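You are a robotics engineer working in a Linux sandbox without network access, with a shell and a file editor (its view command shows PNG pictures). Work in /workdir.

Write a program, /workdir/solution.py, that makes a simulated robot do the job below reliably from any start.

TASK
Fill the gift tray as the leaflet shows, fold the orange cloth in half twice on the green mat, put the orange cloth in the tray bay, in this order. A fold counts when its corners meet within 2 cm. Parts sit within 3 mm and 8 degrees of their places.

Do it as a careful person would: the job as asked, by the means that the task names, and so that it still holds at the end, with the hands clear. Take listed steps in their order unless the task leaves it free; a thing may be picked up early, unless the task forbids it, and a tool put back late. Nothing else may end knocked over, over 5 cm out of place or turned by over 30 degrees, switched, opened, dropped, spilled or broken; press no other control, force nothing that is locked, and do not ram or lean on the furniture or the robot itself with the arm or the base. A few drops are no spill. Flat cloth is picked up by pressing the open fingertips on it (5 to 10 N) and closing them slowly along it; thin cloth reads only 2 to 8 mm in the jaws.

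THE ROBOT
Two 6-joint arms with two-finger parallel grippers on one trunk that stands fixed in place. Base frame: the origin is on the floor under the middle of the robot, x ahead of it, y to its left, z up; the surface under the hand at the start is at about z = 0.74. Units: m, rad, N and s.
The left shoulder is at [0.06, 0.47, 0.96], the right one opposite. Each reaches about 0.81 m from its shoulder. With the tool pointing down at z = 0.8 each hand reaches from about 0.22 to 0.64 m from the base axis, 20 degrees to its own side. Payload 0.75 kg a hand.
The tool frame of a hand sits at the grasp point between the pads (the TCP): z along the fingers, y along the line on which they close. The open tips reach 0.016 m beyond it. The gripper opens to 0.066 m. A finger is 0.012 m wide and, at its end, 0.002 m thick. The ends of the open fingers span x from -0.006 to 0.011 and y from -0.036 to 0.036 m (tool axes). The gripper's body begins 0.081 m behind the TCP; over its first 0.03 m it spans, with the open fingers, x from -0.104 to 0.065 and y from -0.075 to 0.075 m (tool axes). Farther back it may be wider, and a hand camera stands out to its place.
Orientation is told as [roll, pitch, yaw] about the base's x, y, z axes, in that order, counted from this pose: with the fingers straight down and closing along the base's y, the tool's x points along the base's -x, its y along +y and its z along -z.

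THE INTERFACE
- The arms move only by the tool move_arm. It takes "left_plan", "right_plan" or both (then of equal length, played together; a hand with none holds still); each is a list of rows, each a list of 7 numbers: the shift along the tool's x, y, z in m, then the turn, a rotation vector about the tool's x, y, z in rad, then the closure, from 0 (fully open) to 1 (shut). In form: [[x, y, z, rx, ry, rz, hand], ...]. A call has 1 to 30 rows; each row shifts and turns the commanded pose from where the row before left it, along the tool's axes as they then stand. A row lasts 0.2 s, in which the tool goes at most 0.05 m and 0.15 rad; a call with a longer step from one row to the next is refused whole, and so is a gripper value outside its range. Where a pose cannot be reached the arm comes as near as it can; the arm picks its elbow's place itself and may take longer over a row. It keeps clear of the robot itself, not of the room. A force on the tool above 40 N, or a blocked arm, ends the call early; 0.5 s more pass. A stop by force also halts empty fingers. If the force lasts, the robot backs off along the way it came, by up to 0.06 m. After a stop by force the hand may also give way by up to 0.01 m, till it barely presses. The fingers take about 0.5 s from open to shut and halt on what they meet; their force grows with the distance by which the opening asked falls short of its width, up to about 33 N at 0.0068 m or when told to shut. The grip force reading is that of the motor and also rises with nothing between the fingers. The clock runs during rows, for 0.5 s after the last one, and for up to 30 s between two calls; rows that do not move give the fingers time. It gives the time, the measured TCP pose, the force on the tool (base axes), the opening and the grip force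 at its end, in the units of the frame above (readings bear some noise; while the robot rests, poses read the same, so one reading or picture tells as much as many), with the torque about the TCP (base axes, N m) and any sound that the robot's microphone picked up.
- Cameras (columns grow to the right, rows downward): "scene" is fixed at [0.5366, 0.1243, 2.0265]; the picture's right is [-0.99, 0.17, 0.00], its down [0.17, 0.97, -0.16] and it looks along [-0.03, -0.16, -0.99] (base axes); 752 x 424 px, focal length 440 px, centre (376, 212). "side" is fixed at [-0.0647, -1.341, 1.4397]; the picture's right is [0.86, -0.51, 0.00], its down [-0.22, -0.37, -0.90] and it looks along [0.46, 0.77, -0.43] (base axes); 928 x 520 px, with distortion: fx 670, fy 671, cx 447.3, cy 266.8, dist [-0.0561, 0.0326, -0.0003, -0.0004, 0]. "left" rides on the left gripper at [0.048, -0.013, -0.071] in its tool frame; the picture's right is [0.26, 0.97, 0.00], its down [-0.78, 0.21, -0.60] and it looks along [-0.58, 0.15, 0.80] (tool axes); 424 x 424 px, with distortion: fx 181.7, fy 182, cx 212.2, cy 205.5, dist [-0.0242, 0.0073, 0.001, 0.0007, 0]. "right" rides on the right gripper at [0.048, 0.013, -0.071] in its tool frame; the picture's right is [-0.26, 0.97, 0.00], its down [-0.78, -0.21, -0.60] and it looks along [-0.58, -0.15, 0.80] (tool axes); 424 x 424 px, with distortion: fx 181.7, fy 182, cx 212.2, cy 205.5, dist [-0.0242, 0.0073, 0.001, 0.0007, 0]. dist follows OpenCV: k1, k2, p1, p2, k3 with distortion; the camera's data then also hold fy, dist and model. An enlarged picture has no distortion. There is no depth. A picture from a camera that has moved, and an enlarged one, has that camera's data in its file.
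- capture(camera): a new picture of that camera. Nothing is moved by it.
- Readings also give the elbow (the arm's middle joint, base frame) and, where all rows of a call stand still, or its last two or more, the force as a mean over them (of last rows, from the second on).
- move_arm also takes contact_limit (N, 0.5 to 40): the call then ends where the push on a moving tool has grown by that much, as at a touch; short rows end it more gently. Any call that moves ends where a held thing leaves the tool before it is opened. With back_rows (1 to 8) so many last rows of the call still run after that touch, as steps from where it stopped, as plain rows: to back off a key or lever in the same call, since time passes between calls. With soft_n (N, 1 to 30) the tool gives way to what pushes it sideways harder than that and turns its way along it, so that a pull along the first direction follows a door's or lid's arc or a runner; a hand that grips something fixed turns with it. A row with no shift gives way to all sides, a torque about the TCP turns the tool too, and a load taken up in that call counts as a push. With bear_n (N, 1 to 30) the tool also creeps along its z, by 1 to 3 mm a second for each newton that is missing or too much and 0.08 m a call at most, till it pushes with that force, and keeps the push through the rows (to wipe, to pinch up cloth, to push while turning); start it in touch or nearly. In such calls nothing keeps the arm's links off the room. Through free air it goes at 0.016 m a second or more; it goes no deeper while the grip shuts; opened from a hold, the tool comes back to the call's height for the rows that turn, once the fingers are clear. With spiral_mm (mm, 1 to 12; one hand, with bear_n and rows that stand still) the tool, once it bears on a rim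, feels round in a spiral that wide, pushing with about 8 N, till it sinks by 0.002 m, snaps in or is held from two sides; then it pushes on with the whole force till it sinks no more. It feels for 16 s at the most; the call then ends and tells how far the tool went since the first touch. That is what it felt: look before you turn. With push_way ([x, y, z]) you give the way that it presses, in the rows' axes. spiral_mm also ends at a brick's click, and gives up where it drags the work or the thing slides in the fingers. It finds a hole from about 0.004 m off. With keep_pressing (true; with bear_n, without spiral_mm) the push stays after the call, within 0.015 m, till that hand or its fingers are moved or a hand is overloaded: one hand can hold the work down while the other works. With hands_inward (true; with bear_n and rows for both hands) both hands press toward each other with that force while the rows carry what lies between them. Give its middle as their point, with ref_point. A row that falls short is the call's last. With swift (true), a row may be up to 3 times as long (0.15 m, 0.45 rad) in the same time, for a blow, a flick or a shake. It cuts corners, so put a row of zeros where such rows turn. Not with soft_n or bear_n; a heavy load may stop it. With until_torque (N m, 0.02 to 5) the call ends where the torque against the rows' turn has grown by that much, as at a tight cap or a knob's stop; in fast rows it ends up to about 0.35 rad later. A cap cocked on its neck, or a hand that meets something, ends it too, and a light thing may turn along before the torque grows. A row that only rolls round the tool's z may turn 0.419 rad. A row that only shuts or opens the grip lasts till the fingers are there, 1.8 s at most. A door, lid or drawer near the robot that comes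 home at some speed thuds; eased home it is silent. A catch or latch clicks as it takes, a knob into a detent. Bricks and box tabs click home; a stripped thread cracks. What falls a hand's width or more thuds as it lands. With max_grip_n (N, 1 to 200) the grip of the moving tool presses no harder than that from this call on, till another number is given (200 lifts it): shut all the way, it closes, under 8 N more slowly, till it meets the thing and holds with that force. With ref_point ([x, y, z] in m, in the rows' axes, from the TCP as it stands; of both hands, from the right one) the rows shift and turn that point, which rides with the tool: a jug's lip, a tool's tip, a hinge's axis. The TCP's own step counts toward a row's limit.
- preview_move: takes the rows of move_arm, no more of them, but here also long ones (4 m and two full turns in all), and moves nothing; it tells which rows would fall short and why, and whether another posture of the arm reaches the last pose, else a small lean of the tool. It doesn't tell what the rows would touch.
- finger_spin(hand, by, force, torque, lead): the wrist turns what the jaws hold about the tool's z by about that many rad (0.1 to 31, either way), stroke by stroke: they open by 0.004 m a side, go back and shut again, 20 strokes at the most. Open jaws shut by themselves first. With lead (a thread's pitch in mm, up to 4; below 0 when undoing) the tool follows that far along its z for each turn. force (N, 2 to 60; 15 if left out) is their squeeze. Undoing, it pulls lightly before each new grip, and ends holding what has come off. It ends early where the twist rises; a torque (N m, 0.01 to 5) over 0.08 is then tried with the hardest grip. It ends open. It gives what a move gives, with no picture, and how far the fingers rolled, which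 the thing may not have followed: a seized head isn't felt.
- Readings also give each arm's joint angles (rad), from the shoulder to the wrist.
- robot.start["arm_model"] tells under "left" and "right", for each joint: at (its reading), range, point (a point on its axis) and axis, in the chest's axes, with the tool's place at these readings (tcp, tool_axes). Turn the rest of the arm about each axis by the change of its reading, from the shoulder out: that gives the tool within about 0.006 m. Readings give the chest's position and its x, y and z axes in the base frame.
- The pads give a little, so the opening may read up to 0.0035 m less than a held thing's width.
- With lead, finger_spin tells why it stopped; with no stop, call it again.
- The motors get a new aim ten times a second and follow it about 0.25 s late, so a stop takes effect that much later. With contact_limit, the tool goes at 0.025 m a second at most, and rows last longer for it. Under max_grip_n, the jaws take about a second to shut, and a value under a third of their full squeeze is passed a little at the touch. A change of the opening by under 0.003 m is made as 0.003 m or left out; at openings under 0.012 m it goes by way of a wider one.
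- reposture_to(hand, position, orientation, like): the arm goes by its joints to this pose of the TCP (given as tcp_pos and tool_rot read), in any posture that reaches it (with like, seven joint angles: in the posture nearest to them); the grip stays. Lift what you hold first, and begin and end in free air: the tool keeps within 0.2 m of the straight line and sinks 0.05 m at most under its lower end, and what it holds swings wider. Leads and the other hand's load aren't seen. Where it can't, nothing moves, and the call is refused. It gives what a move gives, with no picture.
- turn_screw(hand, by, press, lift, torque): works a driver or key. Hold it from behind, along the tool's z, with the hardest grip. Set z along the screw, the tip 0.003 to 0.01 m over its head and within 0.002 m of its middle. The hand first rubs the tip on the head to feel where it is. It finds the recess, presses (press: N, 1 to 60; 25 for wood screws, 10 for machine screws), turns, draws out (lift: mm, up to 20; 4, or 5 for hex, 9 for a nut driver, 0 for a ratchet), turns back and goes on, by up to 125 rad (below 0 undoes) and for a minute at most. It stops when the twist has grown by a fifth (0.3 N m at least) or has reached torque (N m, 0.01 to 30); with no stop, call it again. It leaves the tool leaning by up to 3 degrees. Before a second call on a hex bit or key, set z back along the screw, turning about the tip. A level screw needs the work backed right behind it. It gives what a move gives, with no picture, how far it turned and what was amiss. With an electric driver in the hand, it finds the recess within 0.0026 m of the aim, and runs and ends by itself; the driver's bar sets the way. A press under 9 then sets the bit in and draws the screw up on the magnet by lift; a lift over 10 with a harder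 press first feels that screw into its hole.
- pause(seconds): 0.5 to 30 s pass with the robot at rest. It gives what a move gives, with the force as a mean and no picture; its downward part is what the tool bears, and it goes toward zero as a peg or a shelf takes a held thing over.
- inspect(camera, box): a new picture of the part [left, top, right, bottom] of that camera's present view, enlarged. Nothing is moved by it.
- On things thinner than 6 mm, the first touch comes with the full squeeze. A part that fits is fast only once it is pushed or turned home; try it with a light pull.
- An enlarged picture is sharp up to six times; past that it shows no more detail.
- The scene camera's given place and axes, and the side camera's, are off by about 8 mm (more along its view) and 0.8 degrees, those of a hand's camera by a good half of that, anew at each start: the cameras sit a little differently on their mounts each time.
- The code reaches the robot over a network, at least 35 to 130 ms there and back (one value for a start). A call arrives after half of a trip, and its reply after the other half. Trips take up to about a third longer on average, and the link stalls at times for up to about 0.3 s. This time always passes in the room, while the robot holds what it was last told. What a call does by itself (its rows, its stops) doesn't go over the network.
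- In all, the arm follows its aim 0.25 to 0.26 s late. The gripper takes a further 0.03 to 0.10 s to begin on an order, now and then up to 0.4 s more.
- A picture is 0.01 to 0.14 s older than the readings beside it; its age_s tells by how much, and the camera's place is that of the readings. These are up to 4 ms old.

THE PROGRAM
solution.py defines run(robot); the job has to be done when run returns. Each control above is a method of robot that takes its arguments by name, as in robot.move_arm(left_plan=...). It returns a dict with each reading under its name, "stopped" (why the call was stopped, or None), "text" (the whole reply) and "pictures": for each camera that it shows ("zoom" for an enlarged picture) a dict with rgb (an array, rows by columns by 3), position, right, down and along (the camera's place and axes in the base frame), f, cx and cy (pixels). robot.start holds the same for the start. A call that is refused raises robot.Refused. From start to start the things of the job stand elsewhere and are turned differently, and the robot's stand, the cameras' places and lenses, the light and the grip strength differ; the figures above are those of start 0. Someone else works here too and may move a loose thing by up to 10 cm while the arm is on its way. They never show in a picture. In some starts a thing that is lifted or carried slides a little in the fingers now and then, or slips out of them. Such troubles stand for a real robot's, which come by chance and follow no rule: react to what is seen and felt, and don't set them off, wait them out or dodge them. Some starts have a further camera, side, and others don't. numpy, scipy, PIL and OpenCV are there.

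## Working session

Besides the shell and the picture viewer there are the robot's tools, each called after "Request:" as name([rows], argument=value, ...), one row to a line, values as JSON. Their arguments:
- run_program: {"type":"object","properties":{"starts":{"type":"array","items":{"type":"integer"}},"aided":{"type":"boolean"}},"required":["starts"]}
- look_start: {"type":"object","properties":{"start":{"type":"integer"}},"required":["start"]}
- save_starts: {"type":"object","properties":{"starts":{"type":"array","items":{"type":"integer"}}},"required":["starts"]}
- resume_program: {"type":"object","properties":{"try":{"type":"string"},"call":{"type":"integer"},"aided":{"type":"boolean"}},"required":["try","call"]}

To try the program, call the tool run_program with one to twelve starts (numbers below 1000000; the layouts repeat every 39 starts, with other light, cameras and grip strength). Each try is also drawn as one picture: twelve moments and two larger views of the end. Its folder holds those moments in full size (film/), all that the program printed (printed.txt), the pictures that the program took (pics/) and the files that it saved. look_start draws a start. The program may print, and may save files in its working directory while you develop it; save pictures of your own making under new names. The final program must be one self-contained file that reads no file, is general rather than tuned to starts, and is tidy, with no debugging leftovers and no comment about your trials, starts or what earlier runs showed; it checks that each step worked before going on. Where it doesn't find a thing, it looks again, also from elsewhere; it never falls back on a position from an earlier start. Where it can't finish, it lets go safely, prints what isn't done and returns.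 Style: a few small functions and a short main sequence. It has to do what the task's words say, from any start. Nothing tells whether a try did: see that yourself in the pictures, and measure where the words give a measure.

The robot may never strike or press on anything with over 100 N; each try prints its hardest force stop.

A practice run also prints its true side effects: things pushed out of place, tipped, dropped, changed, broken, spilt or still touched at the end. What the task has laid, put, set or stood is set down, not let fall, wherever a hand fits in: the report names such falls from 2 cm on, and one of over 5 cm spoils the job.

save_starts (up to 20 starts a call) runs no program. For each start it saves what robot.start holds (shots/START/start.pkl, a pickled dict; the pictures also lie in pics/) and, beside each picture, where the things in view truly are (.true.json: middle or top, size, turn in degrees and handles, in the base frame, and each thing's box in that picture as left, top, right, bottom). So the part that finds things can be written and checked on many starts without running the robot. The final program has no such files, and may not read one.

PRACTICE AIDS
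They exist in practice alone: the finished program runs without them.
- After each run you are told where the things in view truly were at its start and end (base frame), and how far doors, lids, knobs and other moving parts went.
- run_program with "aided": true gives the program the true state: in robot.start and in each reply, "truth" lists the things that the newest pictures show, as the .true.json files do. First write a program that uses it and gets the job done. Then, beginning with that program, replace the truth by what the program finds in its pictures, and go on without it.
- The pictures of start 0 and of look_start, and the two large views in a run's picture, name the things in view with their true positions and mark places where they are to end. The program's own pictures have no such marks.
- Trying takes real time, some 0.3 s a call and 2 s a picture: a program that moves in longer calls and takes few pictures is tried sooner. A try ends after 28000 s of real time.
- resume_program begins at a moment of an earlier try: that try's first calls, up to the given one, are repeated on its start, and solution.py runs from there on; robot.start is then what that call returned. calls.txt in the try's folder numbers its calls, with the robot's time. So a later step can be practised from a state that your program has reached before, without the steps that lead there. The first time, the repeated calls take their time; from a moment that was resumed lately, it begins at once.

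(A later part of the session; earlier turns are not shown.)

```bash
cd /workdir && wc -l src/*.py && cat src/a_geom.py
```

```text
  467 src/a_geom.py
  218 src/b_arm.py
  100 src/c_chart.py
  100 src/d_bench.py
  216 src/e_parts.py
  298 src/f_cloth.py
 1399 total
import cv2
import numpy as np
from scipy.ndimage import gaussian_filter, map_coordinates
from scipy.optimize import linear_sum_assignment
from scipy.spatial.transform import Rotation

TABLE = 0.74
UP = np.array([0.0, 0.0, 1.0])
MM = 0.001
DEG = np.pi / 180

# Half length, half width, wall, rim height and floor height of the tray.
TRAY_X, TRAY_Y, WALL, RIM, FLOOR = 0.153, 0.122, 0.006, 0.024, 0.005
CLOTH = 0.34
BAY_X, BLOCK_X, WELL_X, WELL_FLOOR = -0.031, 0.085, 0.116, 0.012
# The leaflet's row of wells from left to right: (y on the tray, radius).
WELLS = {"stand": (0.094, 0.0147), "blue jar": (0.053, 0.0197), "bell": (0.0023, 0.0227),
         "green jar": (-0.046, 0.0197), "candlestick": (-0.092, 0.0177)}

# For each part that goes into another: which one, and how high in it its foot rests.
SOCKETS = {"stick": ("stand", 0.022), "candle": ("candlestick", 0.0295)}

# Profiles of the turned parts as (radius, height) in mm.
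JAR = [(16.2, 0), (18, 1.8), (18, 32), (16.5, 37.5), (12, 42), (2.6, 44.5), (4.3, 47), (1.7, 51)]
PROFILES = {
    "stand": [(11.2, 0), (13, 2), (13, 30), (11.3, 34)],
    "blue jar": JAR,
    "green jar": JAR,
    "bell": [(20, 0), (21, 1), (21, 2.5), (19, 6.5), (17.3, 14), (14.5, 29), (12, 34), (5.6, 38.5),
             (6.7, 50), (6.7, 74), (4, 79)],
    "candlestick": [(15, 0), (16, 1), (16, 3.5), (5.6, 9), (5.6, 22), (13, 27), (13, 43), (14, 45), (14, 46)],
    "candle": [(9, 0), (10, 1), (10, 45.5), (1.5, 51)],
    "stick": [(5, 0), (6, 1), (6, 30), (3, 36)],
}


# ---------------------------------------------------------------- poses

def pose(position=(0, 0, 0), rotvec=(0, 0, 0)):
    T = np.eye(4)
    T[:3, :3] = cv2.Rodrigues(np.array(rotvec, float))[0]
    T[:3, 3] = position
    return T


def nudge(v):
    """The pose of a six-vector: a shift and a rotation vector."""
    return pose(v[:3], v[3:])


def six(T):
    return np.r_[T[:3, 3], Rotation.from_matrix(T[:3, :3]).as_rotvec()]


def inv(T):
    out = np.eye(4)
    out[:3, :3] = T[:3, :3].T
    out[:3, 3] = -T[:3, 3] @ T[:3, :3]
    return out


def carry(T, points):
    return np.asarray(points) @ T[:3, :3].T + T[:3, 3]


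def unit(v):
    return v / np.maximum(np.linalg.norm(v, axis=-1, keepdims=True), 1e-12)


def tool_pose(position, yaw=0.0, tilt=0.0, roll=0.0):
    """Fingers down, the camera's side facing away from yaw, the tips leaning toward yaw by tilt."""
    T = np.eye(4)
    T[:3, :3] = Rotation.from_euler("xyz", [roll, -tilt, yaw]).as_matrix() @ np.diag([-1.0, 1, -1])
    T[:3, 3] = position
    return T


TIP = pose((0.0035, 0, 0.017))


def tip_pose(position, yaw=0.0, tilt=0.0, roll=0.0):
    """The tool's pose with the middle between its fingertips at position."""
    return tool_pose(position, yaw, tilt, roll) @ inv(TIP)


def stance(T):
    """The fingertips' position, yaw, tilt and roll of a tool pose."""
    roll, pitch, yaw = Rotation.from_matrix(T[:3, :3] * (-1, 1, -1)).as_euler("xyz")
    return np.r_[(T @ TIP)[:3, 3], yaw, -pitch, roll]


def shifted(T, by):
    return pose(by) @ T


def circle(radius, z, n=48):
    a = np.linspace(0, 2 * np.pi, n + 1)
    return np.c_[radius * np.cos(a), radius * np.sin(a), np.full(n + 1, z)]


# ---------------------------------------------------------------- pictures

class View:
    """One picture with its lens; stated is the camera's pose as the robot tells it."""

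    def __init__(self, picture):
        self.rgb = np.asarray(picture["rgb"])
        self.size = np.array(self.rgb.shape[1::-1])
        self.focal = np.array([picture["f"], picture.get("fy", picture["f"])])
        self.centre = np.array([picture["cx"], picture["cy"]])
        self.dist = np.array(picture.get("dist", np.zeros(5)), float)
        self.stated = pose(picture["position"])
        axes = np.column_stack([picture[k] for k in ("right", "down", "along")])
        self.stated[:3, :3] = Rotation.from_matrix(axes).as_matrix()
        self.smooth = cv2.GaussianBlur(self.rgb.astype(np.float32), (0, 0), 0.7)

    def project(self, points):
        """Pixels of points in the camera's frame."""
        xy = np.clip(points[..., :2] / np.maximum(points[..., 2:], 1e-3), -3, 3)
        x, y = xy[..., 0], xy[..., 1]
        k1, k2, p1, p2, k3 = self.dist
        r = x * x + y * y
        bent = xy * (1 + r * (k1 + r * (k2 + r * k3)))[..., None]
        bent += np.stack([2 * p1 * x * y + p2 * (r + 2 * x * x), p1 * (r + 2 * y * y) + 2 * p2 * x * y], -1)
        return self.centre + self.focal * bent

    def shows(self, pixels, margin=2):
        return ((pixels > margin) & (pixels < self.size - margin)).all(-1)

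    def colours(self, pixels):
        at = [pixels[..., 1] - 0.5, pixels[..., 0] - 0.5]
        return np.stack([map_coordinates(self.smooth[..., c], at, order=1, mode="nearest") for c in range(3)], -1)

    def edge_profiles(self, pixels, normals, contrast, offsets):
        """Along each normal: how surely the wanted kind of edge is there (0 to 1), and how steep it is."""
        line = pixels[:, None] + offsets[None, :, None] * normals[:, None]
        inner, outer = self.colours(line - normals[:, None]), self.colours(line + normals[:, None])
        change = np.log(inner + 12) - np.log(outer + 12)
        light = change.mean(-1)
        any_hue = np.sqrt(((change - light[..., None]) ** 2).sum(-1) * 2 + 0.05 * light ** 2)
        strength = np.where(contrast.any(1)[:, None], (change * contrast[:, None]).sum(-1), any_hue)
        sure = np.clip((strength - 0.05) / 0.17, 0, 1) * self.shows(line)
        return sure, np.linalg.norm(inner - outer, axis=-1)


def is_black(rgb):
    return (rgb.max(-1) < 70) & (np.ptp(rgb, axis=-1) < 16)


# ---------------------------------------------------------------- models of what is seen

# How the log colour falls across an edge, from its left to its right as seen from outside the body.
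ANY, WARM, PALE, DARK, HOLLOW = (0, 0, 0), (1, -1, 0), (-1, 1, 0), (-0.3, -0.3, -0.3), (-1.6, 0, 0)


def chain(points, contrast):
    """Rows (start, end, contrast) for the edges along a line of points."""
    points = np.asarray(points, float)
    return np.c_[points[:-1], points[1:], np.tile(contrast, (len(points) - 1, 1))]


def ray_points(eye, points, axis, levels):
    """Where the rays from eye through the points cross the levels, and how far along that is."""
    way = points - eye
    t = (levels[None] - eye[axis]) / np.where(abs(way[:, axis]) < 1e-9, 1e-9, way[:, axis])[:, None]
    return eye + t[..., None] * way[:, None], t


class Part:
    """A turned part on the table, or riding on a carrier: the fingers, the tray or another part."""

    def __init__(self, name):
        self.name, self.keys, self.carrier, self.seat = name, [name], None, None
        self.radii, self.heights = np.array(PROFILES[name], float).T * MM
        self.radius, self.height = self.radii.max(), self.heights[-1]
        self.levels = np.unique(np.r_[self.heights, np.arange(0, self.height, 0.002)])

    def put(self, belief, carrier, seat, sigma):
        self.carrier, self.seat = carrier, seat
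        self.keys = [self.name] + (carrier.keys if carrier else [])
        belief.reset(self.name, 0, sigma)

    def pose(self, state):
        own = self.seat @ nudge(np.r_[state[self.name], 0])
        return self.carrier.pose(state) @ own if self.carrier else own

    def edges(self, eye):
        rows = [chain(circle(r, z), ANY) for r, z in zip(self.radii, self.heights)]
        heading, away = np.arctan2(eye[1], eye[0]), max(np.hypot(*eye[:2]), 1e-6)
        for i, slope in enumerate(np.diff(self.radii) / np.diff(self.heights)):
            grazing = (self.radii[i] + slope * (eye[2] - self.heights[i])) / away
            for a in (heading + np.arccos(grazing) * np.array([-1, 1]) if abs(grazing) < 1 else []):
                r, z = self.radii[i:i + 2], self.heights[i:i + 2]
                rows.append(chain(np.c_[r * np.cos(a), r * np.sin(a), z], ANY))
        rows = np.vstack(rows)
        return rows[~self.hides(eye, (rows[:, :3] + rows[:, 3:6]) / 2, -0.15 * MM, np.inf)]

    def hides(self, eye, points, margin=0.001, reach=1.0):
        at, t = ray_points(eye, points, 2, self.levels)
        inside = np.hypot(at[..., 0], at[..., 1]) < np.interp(self.levels, self.heights, self.radii) + margin
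        return (inside & (t > 0) & (t < reach)).any(1)


class Tray:
    keys = ["tray"]

    def pose(self, state):
        x, y, yaw = state["tray"]
        return pose((x, y, TABLE), UP * yaw)

    def edges(self, eye):
        rows = [chain(circle(r, RIM) + (WELL_X, y, 0), HOLLOW) for y, r in WELLS.values()]
        for out in np.array([(1.0, 0, 0), (0, 1, 0), (-1, 0, 0), (0, -1, 0)]):
            along = np.cross(UP, out)
            half, length = abs(out) @ (TRAY_X, TRAY_Y, 0), abs(along) @ (TRAY_X, TRAY_Y, 0)
            line = np.linspace(-1, 1, 31)[:, None] * along * (length - 0.012)
            outer, inner = line + out * half, line[::-1] + out * (half - WALL)
            outer[:, 2] = RIM if eye @ out < half else 0
            inner[:, 2] = np.where((eye @ out > half - WALL) | (inner[:, 0] > BLOCK_X), RIM, FLOOR)
            rows += [chain(outer, WARM), chain(inner, PALE)]
        rows = np.vstack(rows)
        low = (rows[:, 2] == FLOOR) | (rows[:, 5] == FLOOR)
        crossing = ray_points(eye, rows[:, :3], 2, np.array([RIM]))[0][:, 0]
        in_bay = (abs(crossing[:, :2] - (BAY_X, 0)) < TRAY_Y - WALL).all(1)
        return rows[~low | (in_bay & (rows[:, 2] == rows[:, 5]))]

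    def hides(self, eye, points):
        at = ray_points(eye, points, 2, np.array([RIM]))[0][:, 0]
        return (points[:, 2] < RIM + MM) & (abs(at[:, :2]) < (TRAY_X + MM, TRAY_Y + MM)).all(1)


class Oblong:
    """A flat rectangle on the table, with the numbers x, y, yaw and its two half sides."""
    CORNERS = np.array([(-1.0, 1, 0), (-1, -1, 0), (1, -1, 0), (1, 1, 0)])

    def __init__(self, name, contrast, height):
        self.keys, self.height = [name], height
        self.rows = np.vstack([chain(np.linspace(a, b, 40), contrast)
                               for a, b in zip(self.CORNERS, np.roll(self.CORNERS, -1, 0))])

    def pose(self, state):
        x, y, yaw, a, b = state[self.keys[0]]
        return pose((x, y, TABLE + self.height), UP * yaw) @ np.diag([a, b, 1, 1])

    def edges(self, eye):
        return self.rows


class Sheet:
    """The cloth's outline: a ring of points, with the numbers x, y, yaw and how far each point is off its place."""

    def __init__(self, belief, place, ring, sigma, play):
        self.name, self.ring = f"cloth of {len(ring)}", np.array(ring, float)
        belief.reset(self.name, np.r_[place, np.zeros(self.ring.size)], np.r_[sigma, np.full(self.ring.size, play)])
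        self.hems = [Hem(self, i) for i in range(len(ring))]

    def points(self, state):
        x, y, yaw, *off = state[self.name]
        flat = self.ring + np.reshape(off, (-1, 2))
        return carry(pose((x, y, TABLE), UP * yaw), np.c_[flat, np.zeros(len(flat))])


class Hem:
    """The cloth's edge from one point of its outline to the next."""
    ROWS = chain(np.linspace((0.04, 0, 0.002), (0.96, 0, 0.002), 16), WARM)

    def __init__(self, sheet, index):
        self.sheet, self.index, self.keys = sheet, index, [sheet.name]

    def pose(self, state):
        start, end = np.roll(self.sheet.points(state), -self.index, 0)[:2]
        T = pose(start)
        T[:3, 0] = end - start
        return T

    def edges(self, eye):
        return self.ROWS


def in_fingers(points, opening, margin):
    """Which points of the tool's frame lie within margin of a finger."""
    x, y, z = points[..., 0], abs(points[..., 1]) - opening / 2, points[..., 2]
    levels = [-0.081, -0.045, -0.028, -0.015, 0.0175]
    return ((z < 0.0175 + margin) & (z > -0.081)
            & (x > np.interp(z, levels, [-0.026, -0.023, -0.017, -0.0125, -0.0015]) - margin)
            & (x < np.interp(z, levels, [0.026, 0.025, 0.019, 0.015, 0.0085]) + margin)
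            & (y > np.interp(z, levels, [0.002, 0.005, 0.004, 0.003, 0.0]) - margin)
            & (y < np.interp(z, levels, [0.042, 0.042, 0.031, 0.015, 0.002]) + margin))


class Fingers:
    """The two fingers as the hand's own camera sees them."""
    keys = []
    OUTLINE = np.array([(15.1, 14.6, -15), (8.4, 0.65, 17.7), (-1.4, 0.1, 16.4), (-21.2, 5.5, -40)]) * MM

    def __init__(self, hand):
        self.hand = hand

    def pose(self, state):
        return self.hand.true(state)

    def edges(self, eye):
        line = self.OUTLINE + (0, self.hand.opening / 2, 0)
        return np.vstack([chain(line, DARK), chain(line[::-1] * (1, -1, 1), DARK)])

    def hides(self, eye, points):
        at, t = ray_points(eye, points, 2, np.arange(-0.064, 0.0185, 0.0015))
        lean = in_fingers(at, self.hand.opening, 0.0012) & (t > 0) & (t < 1)
        return lean.any(1) | (points[:, 2] < eye[2] + 0.01)


# ---------------------------------------------------------------- fitting models to pictures

class Belief(dict):
    """Named groups of numbers with their joint covariance, updated picture by picture."""

    def __init__(self):
        super().__init__()
        self.slots, self.cov = {}, np.zeros((0, 0))

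    def reset(self, name, mean, sigma):
        if name not in self.slots:
            self.slots[name] = len(self.cov) + np.arange(len(sigma))
            self.cov = np.pad(self.cov, (0, len(sigma)))
        slot = self.slots[name]
        self[name] = np.zeros(len(slot)) + mean
        self.cov[slot] = self.cov[:, slot] = 0
        self.cov[slot, slot] = np.square(sigma)

    def loosen(self, name, sigma):
        self.cov[self.slots[name], self.slots[name]] += np.square(sigma)

    def fade(self, name, kept, sigma):
        """Lets numbers drift back toward zero, with sigma as their spread when all is forgotten."""
        slot = self.slots[name]
        self[name] = self[name] * kept
        self.cov[slot] *= kept
        self.cov[:, slot] *= kept
        self.loosen(name, sigma * np.sqrt(1 - kept ** 2))

    def sigma(self, name):
        return np.sqrt(np.diag(self.cov)[self.slots[name]])

    def modes(self, names):
        """Columns by which all numbers move for independent unit errors in the named ones."""
        rows = np.concatenate([self.slots[n] for n in dict.fromkeys(names)])
        root = np.linalg.cholesky(self.cov[np.ix_(rows, rows)] + 1e-14 * np.eye(len(rows)))
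        return np.linalg.solve(root, self.cov[rows]).T

    def shifted(self, change):
        return {name: self[name] + change[slot] for name, slot in self.slots.items()}

    def measure(self, names, miss, sigma):
        """Learns that miss(state), which depends on the named numbers, is zero within sigma."""
        modes = self.modes(names)
        slopes = np.array([miss(self.shifted(1e-3 * mode)) - miss(self) for mode in modes.T]) / 1e-3
        shared, total = modes @ slopes, slopes @ slopes + sigma ** 2
        self.update(self.shifted(-shared * miss(self) / total))
        self.cov -= np.outer(shared, shared) / total


class Outline:
    """Points along the visible edges of some bodies, and how their pixels move with the modes."""

    def __init__(self, view, camera, bodies, covers, belief, modes, e):
        def placed(e):
            state = belief.shifted(modes @ e)
            to_camera = inv(camera.pose(state))
            return [to_camera @ b.pose(state) for b in bodies]

        state = belief.shifted(modes @ e)
        here = placed(e)
        others = np.array([placed(e + 1e-3 * step) for step in np.eye(len(e))])
        blocks = [(b, inv(b.pose(state)) @ camera.pose(state)) for b in covers]
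        columns = []
        for i, (body, T) in enumerate(zip(bodies, here)):
            points, tangents, contrast = self.sample(view, body.edges(inv(T)[:3, 3]), T)
            seen = view.shows(view.project(carry(T, points)), 4)
            for cover, to_cover in blocks:
                if cover is not body:
                    seen[seen] = ~cover.hides(to_cover[:3, 3], carry(to_cover @ T, points[seen]))
            points, tangents, contrast = points[seen], tangents[seen], contrast[seen]
            pixels = view.project(carry(T, points))
            along = unit(view.project(carry(T, points + 1e-5 * tangents)) - pixels)
            moved = view.project(np.einsum("kij,nj->nki", others[:, i, :3], np.c_[points, np.ones(len(points))]))
            columns.append((pixels, along[:, ::-1] * (-1, 1), contrast, (moved - pixels[:, None]) / 1e-3,
                            np.full(len(points), i)))
        self.pixels, self.normals, self.contrast, motion, self.owner = map(np.concatenate, zip(*columns))
        self.slopes = np.einsum("nki,ni->nk", motion, self.normals)
        self.counts = np.bincount(self.owner, minlength=len(bodies))

    @staticmethod
    def sample(view, rows, T):
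        ends = carry(T, rows[:, :6].reshape(-1, 2, 3))
        pixels = view.project(ends)
        useful = (ends[..., 2] > 0.01).all(1) & view.shows(pixels, -view.size.min() / 2).any(1)
        rows, lengths = rows[useful], np.linalg.norm(pixels[useful, 1] - pixels[useful, 0], axis=1)
        total = np.r_[0, np.cumsum(lengths)]
        at = np.interp(np.arange(1, total[-1], max(2.5, total[-1] / 400)), total, np.arange(len(total)))
        rows, way = rows[at.astype(int)], rows[at.astype(int), 3:6] - rows[at.astype(int), :3]
        return rows[:, :3] + (at % 1)[:, None] * way, unit(way), rows[:, 6:]


def coarse_match(view, outline, e, spread, rng):
    """The best of many random tries round e, drawn ever closer. Gives it and the spread left."""
    reach = int(np.clip(3.5 * np.sqrt((outline.slopes ** 2).sum(1).max()) * spread, 5, 70))
    sure, _ = view.edge_profiles(outline.pixels, outline.normals, outline.contrast, np.arange(-reach, reach + 1.0))
    weights = 1 / np.sqrt(outline.counts[outline.owner] + 30)
    sure = np.pad(sure * weights[:, None], ((0, 0), (1, 1)))
    best, root = np.zeros(len(e)), np.eye(len(e)) * spread
    for _ in range(6):
        tries = best + rng.standard_normal((1200, len(e))) @ root
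        blur = max(0.3 * np.sqrt(((outline.slopes @ root.T) ** 2).sum(1).mean()), 0.7)
        soft = gaussian_filter(sure, (0, blur), mode="constant") * np.sqrt(1 + (blur / 1.2) ** 2)
        columns = np.clip(np.rint(tries @ outline.slopes.T).astype(int) + reach + 1, 0, 2 * reach + 2)
        score = 3 * np.minimum(soft, weights[:, None])[np.arange(len(sure)), columns].sum(1)
        elite = tries[np.argsort(score - 0.5 * ((e + tries) ** 2).sum(1))[-60:]]
        best = elite.mean(0)
        root = np.linalg.cholesky(np.cov(elite.T) + 0.15 * root.T @ root).T
    return e + best


def fine_match(view, outline, e, reach):
    """One robust step toward the nearest edges. Gives e, its information, and which points lie on edges."""
    offsets = np.arange(-reach - 0.5, reach + 0.6, 0.5)
    sure, steep = view.edge_profiles(outline.pixels, outline.normals, outline.contrast, offsets)
    peak = np.zeros(steep.shape, bool)
    peak[:, 1:-1] = (steep[:, 1:-1] >= steep[:, :-2]) & (steep[:, 1:-1] > steep[:, 2:])
    merit = peak * sure * steep ** 0.5 * np.exp(-0.5 * (offsets / reach) ** 2)
    rows, k = np.arange(len(merit)), merit.argmax(1).clip(1, len(offsets) - 2)
    a, b, c = steep[rows, k - 1], steep[rows, k], steep[rows, k + 1]
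    found = offsets[k] + 0.25 * np.clip((a - c) / np.minimum(a - 2 * b + c, -1e-6), -1, 1)
    trust = (merit[rows, k] > 0) * sure[rows, k] / (0.6 ** 2 * (1 + outline.counts[outline.owner] / 25))
    step = np.zeros(len(e))
    for scale in np.geomspace(reach, max(0.6, reach / 4), 5):
        weighted = outline.slopes.T * trust / (1 + ((found - outline.slopes @ step) / scale) ** 2)
        information = np.eye(len(e)) + weighted @ outline.slopes
        step = np.linalg.solve(information, weighted @ found - e)
    return e + step, information, (trust > 0) & (sure[rows, k] > 0.3) & (abs(found - outline.slopes @ step) < 1.5)


class Fit:
    """Matches bodies to a view. support tells the share of each outline that lies on edges; keep() adopts it."""

    def __init__(self, belief, view, camera, bodies, covers=(), search=1.0):
        self.belief, self.modes = belief, belief.modes(camera.keys + [k for b in bodies for k in b.keys])
        self.e, self.information = np.zeros(self.modes.shape[1]), np.eye(self.modes.shape[1])
        self.support, self.counts = dict.fromkeys(bodies, 0.0), dict.fromkeys(bodies, 0)
        rng = np.random.default_rng(0)
        for spread, reach in ((1.2 * search, 0), (0.4 * search, 0), (0, 5), (0, 3), (0, 2)):
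            self.outline = outline = Outline(view, camera, bodies, covers, belief, self.modes, self.e)
            if len(outline.pixels) < 8:
                return
            if reach:
                self.e, self.information, self.on_edge = fine_match(view, outline, self.e, reach)
            elif np.sqrt((outline.slopes ** 2).sum(1).mean()) * spread > 1.5:
                self.e = coarse_match(view, outline, self.e, spread, rng)
        hits = np.bincount(outline.owner, self.on_edge, len(bodies))
        counts = np.bincount(outline.owner, self.on_edge | ~is_black(view.colours(outline.pixels)), len(bodies))
        self.support, self.counts = dict(zip(bodies, hits / np.maximum(counts, 1))), dict(zip(bodies, counts))

    def state(self):
        return self.belief.shifted(self.modes @ self.e)

    def keep(self):
        self.belief.update(self.state())
        self.belief.cov -= self.modes @ (np.eye(len(self.e)) - np.linalg.inv(self.information)) @ self.modes.T
```

```bash
cd /workdir && cat src/b_arm.py src/d_bench.py
```

```text
# ---------------------------------------------------------------- arms

JOINTS = [0, 1, 3, 4, 5, 6]
# Half the way by which each joint's command can move before friction lets the joint follow,
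# and how that and the joint's droop grow for each metre that the wrist is out from the shoulder.
PLAY = np.array([0.14, 0, 0.38, 0.25, 0.3, 0.2]) * DEG
MORE_PLAY, DROOP = np.outer((1.57, 2.5), np.eye(6)[1]) * DEG
SAG = np.array([0.0012] * 3 + [0.3 * DEG] * 3)
JAWS, REACH = 0.066, 0.597


def between(start, goal, step=0.03, count=1):
    """Tool poses that take the fingertips straight to goal and ease into it. Only short turns pass the back."""
    a, b = stance(start), stance(goal)
    if np.linalg.norm(six(inv(start) @ goal)[3:]) < 80 * DEG:
        b[3] = np.unwrap([a[3], b[3]])[1]
    steps = max(np.linalg.norm((b - a)[:3]) / step, np.linalg.norm((b - a)[3:]) / 0.12)
    shares = np.linspace(0, 1, int(max(count, np.ceil(steps))) + 1)[1:]
    eased = np.r_[shares[:-1], 1 - shares[0] / 3, 1] if step > 0.02 else shares
    return [tip_pose(s[:3], *s[3:]) for s in a + eased[:, None] * (b - a)]


class Arm:
    """One arm with its hand and camera. Goals are true poses; the belief holds how the readings err."""

    def __init__(self, robot, belief, side):
        self.robot, self.belief, self.side = robot, belief, side
        model, chest = robot.start["arm_model"][side], np.array(robot.start["chest position"])
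        self.rest, self.limits = np.array(model["at"])[JOINTS], np.array(model["range"])[JOINTS]
        self.pivots, self.axes = np.array(model["point"])[JOINTS] + chest, unit(np.array(model["axis"])[JOINTS])
        self.home = pose(model["tcp"] + chest, Rotation.from_matrix(np.transpose(model["tool_axes"])).as_rotvec())
        self.shoulder = self.pivots[1]
        self.keys = [f"{side} {what}" for what in ("joints", "tool", "sag", "mount", "base")]
        belief.reset(self.keys[0], 0, np.array([1, 1, 1, 2.5, 2.5, 2.5]) * DEG)
        belief.reset(self.keys[1], 0, [0.002] * 3 + [0.4 * DEG] * 3)
        belief.reset(self.keys[2], 0, SAG)
        belief.reset(self.keys[3], 0, [0.005] * 3 + [0.4 * DEG] * 3)
        belief.reset(self.keys[4], 0, [0.004, 0.004, 0.003])
        self.fingers = Fingers(self)
        self.q, self.slack, self.closure = self.rest, np.zeros(6), 0.0
        self.read(robot.start)
        self.aim = self.q
        self.mount = inv(self.forward(self.q)[0]) @ View(robot.start["pictures"][side]).stated

    def forward(self, q):
        """The tool's pose and Jacobian at these joint angles."""
        T, pivots, axes = np.eye(4), [], []
        for pivot, axis, angle in zip(self.pivots, self.axes, q - self.rest):
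            pivots.append(carry(T, pivot))
            axes.append(T[:3, :3] @ axis)
            turn = pose(rotvec=axis * angle)
            turn[:3, 3] = pivot - turn[:3, :3] @ pivot
            T = T @ turn
        T = T @ self.home
        return T, np.hstack([np.cross(axes, T[:3, 3] - pivots), axes]).T

    def solve(self, goal, q):
        for _ in range(25):
            T, J = self.forward(q)
            miss = np.r_[goal[:3, 3] - T[:3, 3], cv2.Rodrigues(goal[:3, :3] @ T[:3, :3].T)[0].ravel()]
            if abs(miss).max() < 1e-5:
                break
            step = np.linalg.solve(J.T @ J + 1e-6 * np.eye(6), J.T @ miss)
            q = np.clip(q + step / max(1, abs(step).max() / 0.4), *self.limits.T)
        return q

    def comfortable(self, T):
        """Joint angles from which solve finds the elbow-up posture for T."""
        heading = np.arctan2(*(self.wrist(T) - self.shoulder)[1::-1])
        return np.array([heading, 0.45, 1.5, 0, 1.2, heading - stance(T)[3]])

    def wrist(self, T):
        return carry(T @ inv(self.home), self.pivots[4])

    def stretch(self, T):
        """How far the wrist is from the shoulder with the tool at T."""
        return np.linalg.norm(self.wrist(T) - self.shoulder)

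    def reach(self, T):
        return np.hypot(*(self.wrist(T) - self.shoulder)[:2])

    def true(self, state=None):
        joints, tool, sag, _, base = ((state or self.belief)[k] for k in self.keys)
        return shifted(self.forward(self.q + joints)[0] @ nudge(tool + sag), base)

    def tip(self):
        return (self.true() @ TIP)[:3, 3]

    def pose(self, state):
        """Where the hand's camera truly is."""
        return self.true(state) @ self.mount @ nudge(state[self.keys[3]])

    def read(self, reply):
        roll, pitch, yaw = reply[f"{self.side}_tool_rot"]
        self.arrive(tool_pose(reply[f"{self.side}_tcp_pos"], yaw, -pitch, roll),
                    np.array(reply[f"{self.side}_joint angles"])[JOINTS])
        self.opening = reply[f"{self.side}_grip_width"]
        self.force = np.array(reply[f"{self.side}_contact_force"])

    def arrive(self, reading, near):
        before, self.q = self.q, self.solve(reading, near)
        self.belief.fade(self.keys[2], np.exp(-np.linalg.norm(self.q - before) / 0.7), SAG)
        return self.q - before

    def look(self, box=None):
        if box is None:
            view = View(self.robot.capture(camera=self.side)["pictures"][self.side])
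        else:
            view = View(self.robot.inspect(camera=self.side, box=[int(v) for v in box])["pictures"]["zoom"])
        self.arrive(view.stated @ inv(self.mount), self.q)
        return view

    def rows(self, path, closures):
        """Rows that lead the true tool along the path, each joint's command ahead by its play."""
        joints, tool, sag, _, base = (self.belief[k] for k in self.keys)
        q, aim, rows = self.q, self.forward(self.aim)[0], []
        bias = self.aim - self.q - self.slack + DROOP * self.reach(self.true())
        for goal, closure in zip(path, np.broadcast_to(closures, len(path))):
            goal = shifted(goal, -base) @ inv(nudge(tool + sag))
            goal = shifted(goal, -max(self.stretch(goal) - REACH, 0) * unit(self.wrist(goal) - self.shoulder))
            before, q = q, self.solve(goal, q + joints) - joints
            loose = PLAY + MORE_PLAY * self.reach(goal)
            self.slack = np.clip(self.slack + 6 * (q - before), -loose, loose)
            self.aim = q + bias + self.slack - DROOP * self.reach(goal)
            row = six(inv(aim) @ self.forward(self.aim)[0])
            row /= max(1, np.linalg.norm(row[:3]) / 0.049, np.linalg.norm(row[3:]) / 0.148)
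            aim = aim @ nudge(row)
            rows.append([*map(float, row), float(closure)])
        self.aim, self.closure = self.solve(aim, self.aim), rows[-1][6]
        return rows

    def still(self, closures):
        """Rows that only work the jaws."""
        self.closure = float(closures[-1])
        return [[0.0] * 6 + [float(c)] for c in closures]

    def go(self, goal, closure=None, step=0.03, **options):
        return self.follow(between(self.true(), goal, step), closure, **options)

    def follow(self, path, closure=None, **options):
        return play({self: self.rows(path, self.closure if closure is None else closure)}, **options)

    def feel_table(self, goal):
        """Sets a fingertip on the bare table at goal, and learns its height from that."""
        ends = [(x, y * self.opening / 2, 0.017) for x in (-0.0015, 0.0085) for y in (-1, 1)]

        def height(state):
            return carry(self.true(state), ends)[:, 2].min() - TABLE

        self.go(shifted(goal, UP * (TABLE + 0.008 - carry(goal, ends)[:, 2].min())), step=0.012)
        h0 = height(self.belief)
        play({self: self.still([self.closure] * 8)}, bear_n=2)
        log('* feel', self.side, mm([h0, height(self.belief)]), self.force)
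        if abs(height(self.belief)) < 0.012:
            self.belief.measure(self.keys, height, 0.001)

    def come_down(self, goal):
        """Backs off and comes down on the goal with a run-up in every joint, as they stick and jump from rest."""
        tip = (goal @ TIP)[:3, 3]
        out = unit((tip - self.shoulder) * (1, 1, 0))
        lean = (2.5 * np.cross(out, UP) + 1.5 * out) * DEG
        self.follow([pose(tip + UP * 0.01 * share, lean * share) @ pose(-tip) @ goal for share in (1, 1, 0.5, 0, 0, 0)])


def play(plans, **options):
    """Plays the rows of one or both arms. Tells whether all of them ran."""
    arms = list(plans)
    for first in range(0, len(plans[arms[0]]), 30):
        reply = arms[0].robot.move_arm(**{f"{a.side}_plan": plans[a][first:first + 30] for a in arms}, **options)
        cut_short = bool(reply["stopped"]) or "out of reach" in reply["text"]
        for arm in arms:
            arm.read(reply)
            if cut_short or "bear_n" in options:
                arm.aim, arm.slack = arm.q, np.zeros(6)
        if cut_short:
            return False
    return True


def together(*ways, closure=None, step=0.03):
    """Takes arms along their ways in step with each other. Each way maps the arms to their next poses."""
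    paths = {arm: [arm.true()] for arm in ways[0]}
    for way in ways:
        count = max(len(between(paths[arm][-1], way[arm], step)) for arm in paths)
        for arm, path in paths.items():
            path += between(path[-1], way[arm], step, count)
    return play({arm: arm.rows(path[1:], arm.closure if closure is None else closure) for arm, path in paths.items()})


def work_jaws(arms, opening, rows=3, **options):
    """Opens or shuts the jaws of arms at rest."""
    return play({arm: arm.still(np.linspace(arm.closure, 1 - opening / JAWS, rows + 1)[1:]) for arm in arms}, **options)


class Overhead:
    """The fixed camera above the table."""
    keys = ["scene"]

    def __init__(self, robot, belief):
        self.robot, self.first = robot, View(robot.start["pictures"]["scene"])
        belief.reset("scene", 0, [0.008, 0.008, 0.016] + [0.8 * DEG] * 3)

    def pose(self, state):
        return self.first.stated @ nudge(state["scene"])

    def look(self, box=None):
        if box is None:
            return View(self.robot.capture(camera="scene")["pictures"]["scene"])
        return View(self.robot.inspect(camera="scene", box=[int(v) for v in box])["pictures"]["zoom"])


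def box_round(view, camera, points, margin=4):
    """The part of the camera's view that holds these points."""
    pixels = view.project(carry(inv(camera), points))
    low = np.clip(pixels.min(0) - margin, 0, view.size - 24)
    return np.r_[low, np.clip(pixels.max(0) + margin, low + 24, view.size)]


# ---------------------------------------------------------------- the table and all that is on it

PARKED = {"left": tool_pose((0.25, 0.45, 1.0), -30 * DEG), "right": tool_pose((0.24, -0.62, 1.0))}
ON_TABLE = [0.05, 0.05, 1e-4, 1e-3, 1e-3]


class Trouble(Exception):
    """A step that could not be done."""


class Bench:
    """The robot, what it believes, and its ways of looking."""

    def __init__(self, robot):
        self.robot, self.belief = robot, Belief()
        self.left, self.right = self.arms = [Arm(robot, self.belief, side) for side in ("left", "right")]
        self.overhead = Overhead(robot, self.belief)
        self.tray, self.mat = Tray(), Oblong("mat", PALE, 0)
        self.parts = {name: Part(name) for name in PROFILES}
        self.leaflet, self.doubted = None, set()
        for arm in self.arms:
            Fit(self.belief, View(robot.start["pictures"][arm.side]), arm, [arm.fingers]).keep()

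    def where(self, body):
        return body.pose(self.belief)

    def known(self):
        return [part for part in self.parts.values() if part.seat is not None]

    def on_mat(self, points, margin):
        x, y, yaw, *half = self.belief["mat"]
        return (abs(carry(inv(pose((x, y, 0), UP * yaw)), points)[..., :2]) < np.array(half) - margin).all(-1)

    def beyond_tray(self, points):
        """How far the points lie outside the tray, seen from straight above."""
        return (abs(carry(inv(self.where(self.tray)), points)[..., :2]) - (TRAY_X, TRAY_Y)).max(-1)

    def park(self, *arms):
        together({arm: shifted(arm.true(), UP * max(TABLE + 0.17 - arm.tip()[2], 0)) for arm in arms},
                 {arm: PARKED[arm.side] for arm in arms}, step=0.045)

    def from_above(self, low, high, step, level=TABLE):
        """An enlarged overhead view of this stretch of the table, and its chart."""
        camera = self.overhead.pose(self.belief)
        corners = [(x, y, level) for x in (low[0], high[0]) for y in (low[1], high[1])]
        view = self.overhead.look(box_round(self.overhead.first, camera, corners))
        return view, Chart(view, camera, low, high, step, level)

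    def survey(self):
        """Finds the tray, the mat, the leaflet and the loose parts from above."""
        view = self.overhead.look()
        chart = Chart(view, self.overhead.pose(self.belief), (0.15, -0.85), (1.0, 0.85), 0.004)
        lining = chart.largest(is_crimson(chart.rgb), 0.036, 0.012)
        green = chart.largest(is_green(chart.rgb) | is_vivid(chart.rgb), 0.02, 0.012)
        if min(len(lining), len(green)) < 200:
            raise Trouble("the tray and the mat were not found")
        if "mat" not in self.belief:
            alike = chart.cleaned(is_green(chart.rgb) & (np.linalg.norm(chart.tints(), axis=-1) < 0.15), 0.028)
            green = np.vstack([green, chart.points[alike > 0]])
            self.belief.reset("mat", rectangle_round(green), [0.05, 0.05, 0.1, 0.02, 0.02])
        if "tray" not in self.belief or Fit(self.belief, view, self.overhead, [self.tray]).support[self.tray] < 0.45:
            self.belief.reset("tray", rectangle_round(lining)[:3], [0.05, 0.05, 0.1])
        Fit(self.belief, view, self.overhead, [self.tray, self.mat], [self.tray], search=0).keep()
        self.find_leaflet(chart)
        if any(part.carrier is None for part in self.parts.values()):
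            y = self.belief["tray"][1]
            self.find_parts(self.overhead, *self.from_above((0.19, y - 0.15), (0.75, y + 0.42), 0.0015))

    def find_leaflet(self, chart):
        """Notes the near edge of the leaflet's foot as x for each y."""
        pale = (np.linalg.norm(chart.tints() - TINTS["candle"], axis=-1) < 0.3) & self.on_mat(chart.points, 0.015)
        card = chart.largest(pale & (chart.points[..., 0] > self.belief["tray"][0] + 0.18), 0.02, 0.03)
        ys = np.arange(-0.9, 0.9, 0.01)
        self.leaflet = ys, np.array([card[abs(card[:, 1] - y) < 0.03, 0].min(initial=1.0) for y in ys])

    def find_parts(self, camera, view, chart):
        loose = [part for part in self.parts.values() if part.carrier is None]
        found = spot_parts(chart, loose, [self.where(p)[:3, 3] for p in self.known() if p.carrier is not None])
        for part in loose:
            part.seat = None
        for part, point in found.items():
            in_bay = (abs(carry(inv(self.where(self.tray)), point)[:2] - (BAY_X, 0)) < TRAY_Y).all()
            part.put(self.belief, None, pose(point + UP * FLOOR * in_bay), ON_TABLE)
        bodies = self.known() + [self.tray]
        Fit(self.belief, view, camera, bodies + [self.mat], bodies, search=0).keep()

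    def sight(self, arm, hems=()):
        """Looks through the hand's camera and refines all that it sees. Gives the bodies that are not as believed."""
        view = arm.look()
        solid = [self.tray, arm.fingers] + self.known()
        bodies = [*solid, *hems, self.mat]
        fit = Fit(self.belief, view, arm, bodies, solid)
        amiss = [b for b in bodies if fit.counts[b] > 15 and fit.support[b] < 0.35 and b not in (self.mat, arm.fingers)]
        if amiss:
            fit = Fit(self.belief, view, arm, [b for b in bodies if b not in amiss], solid)
        fit.keep()
        self.last = view, fit
        return amiss
```

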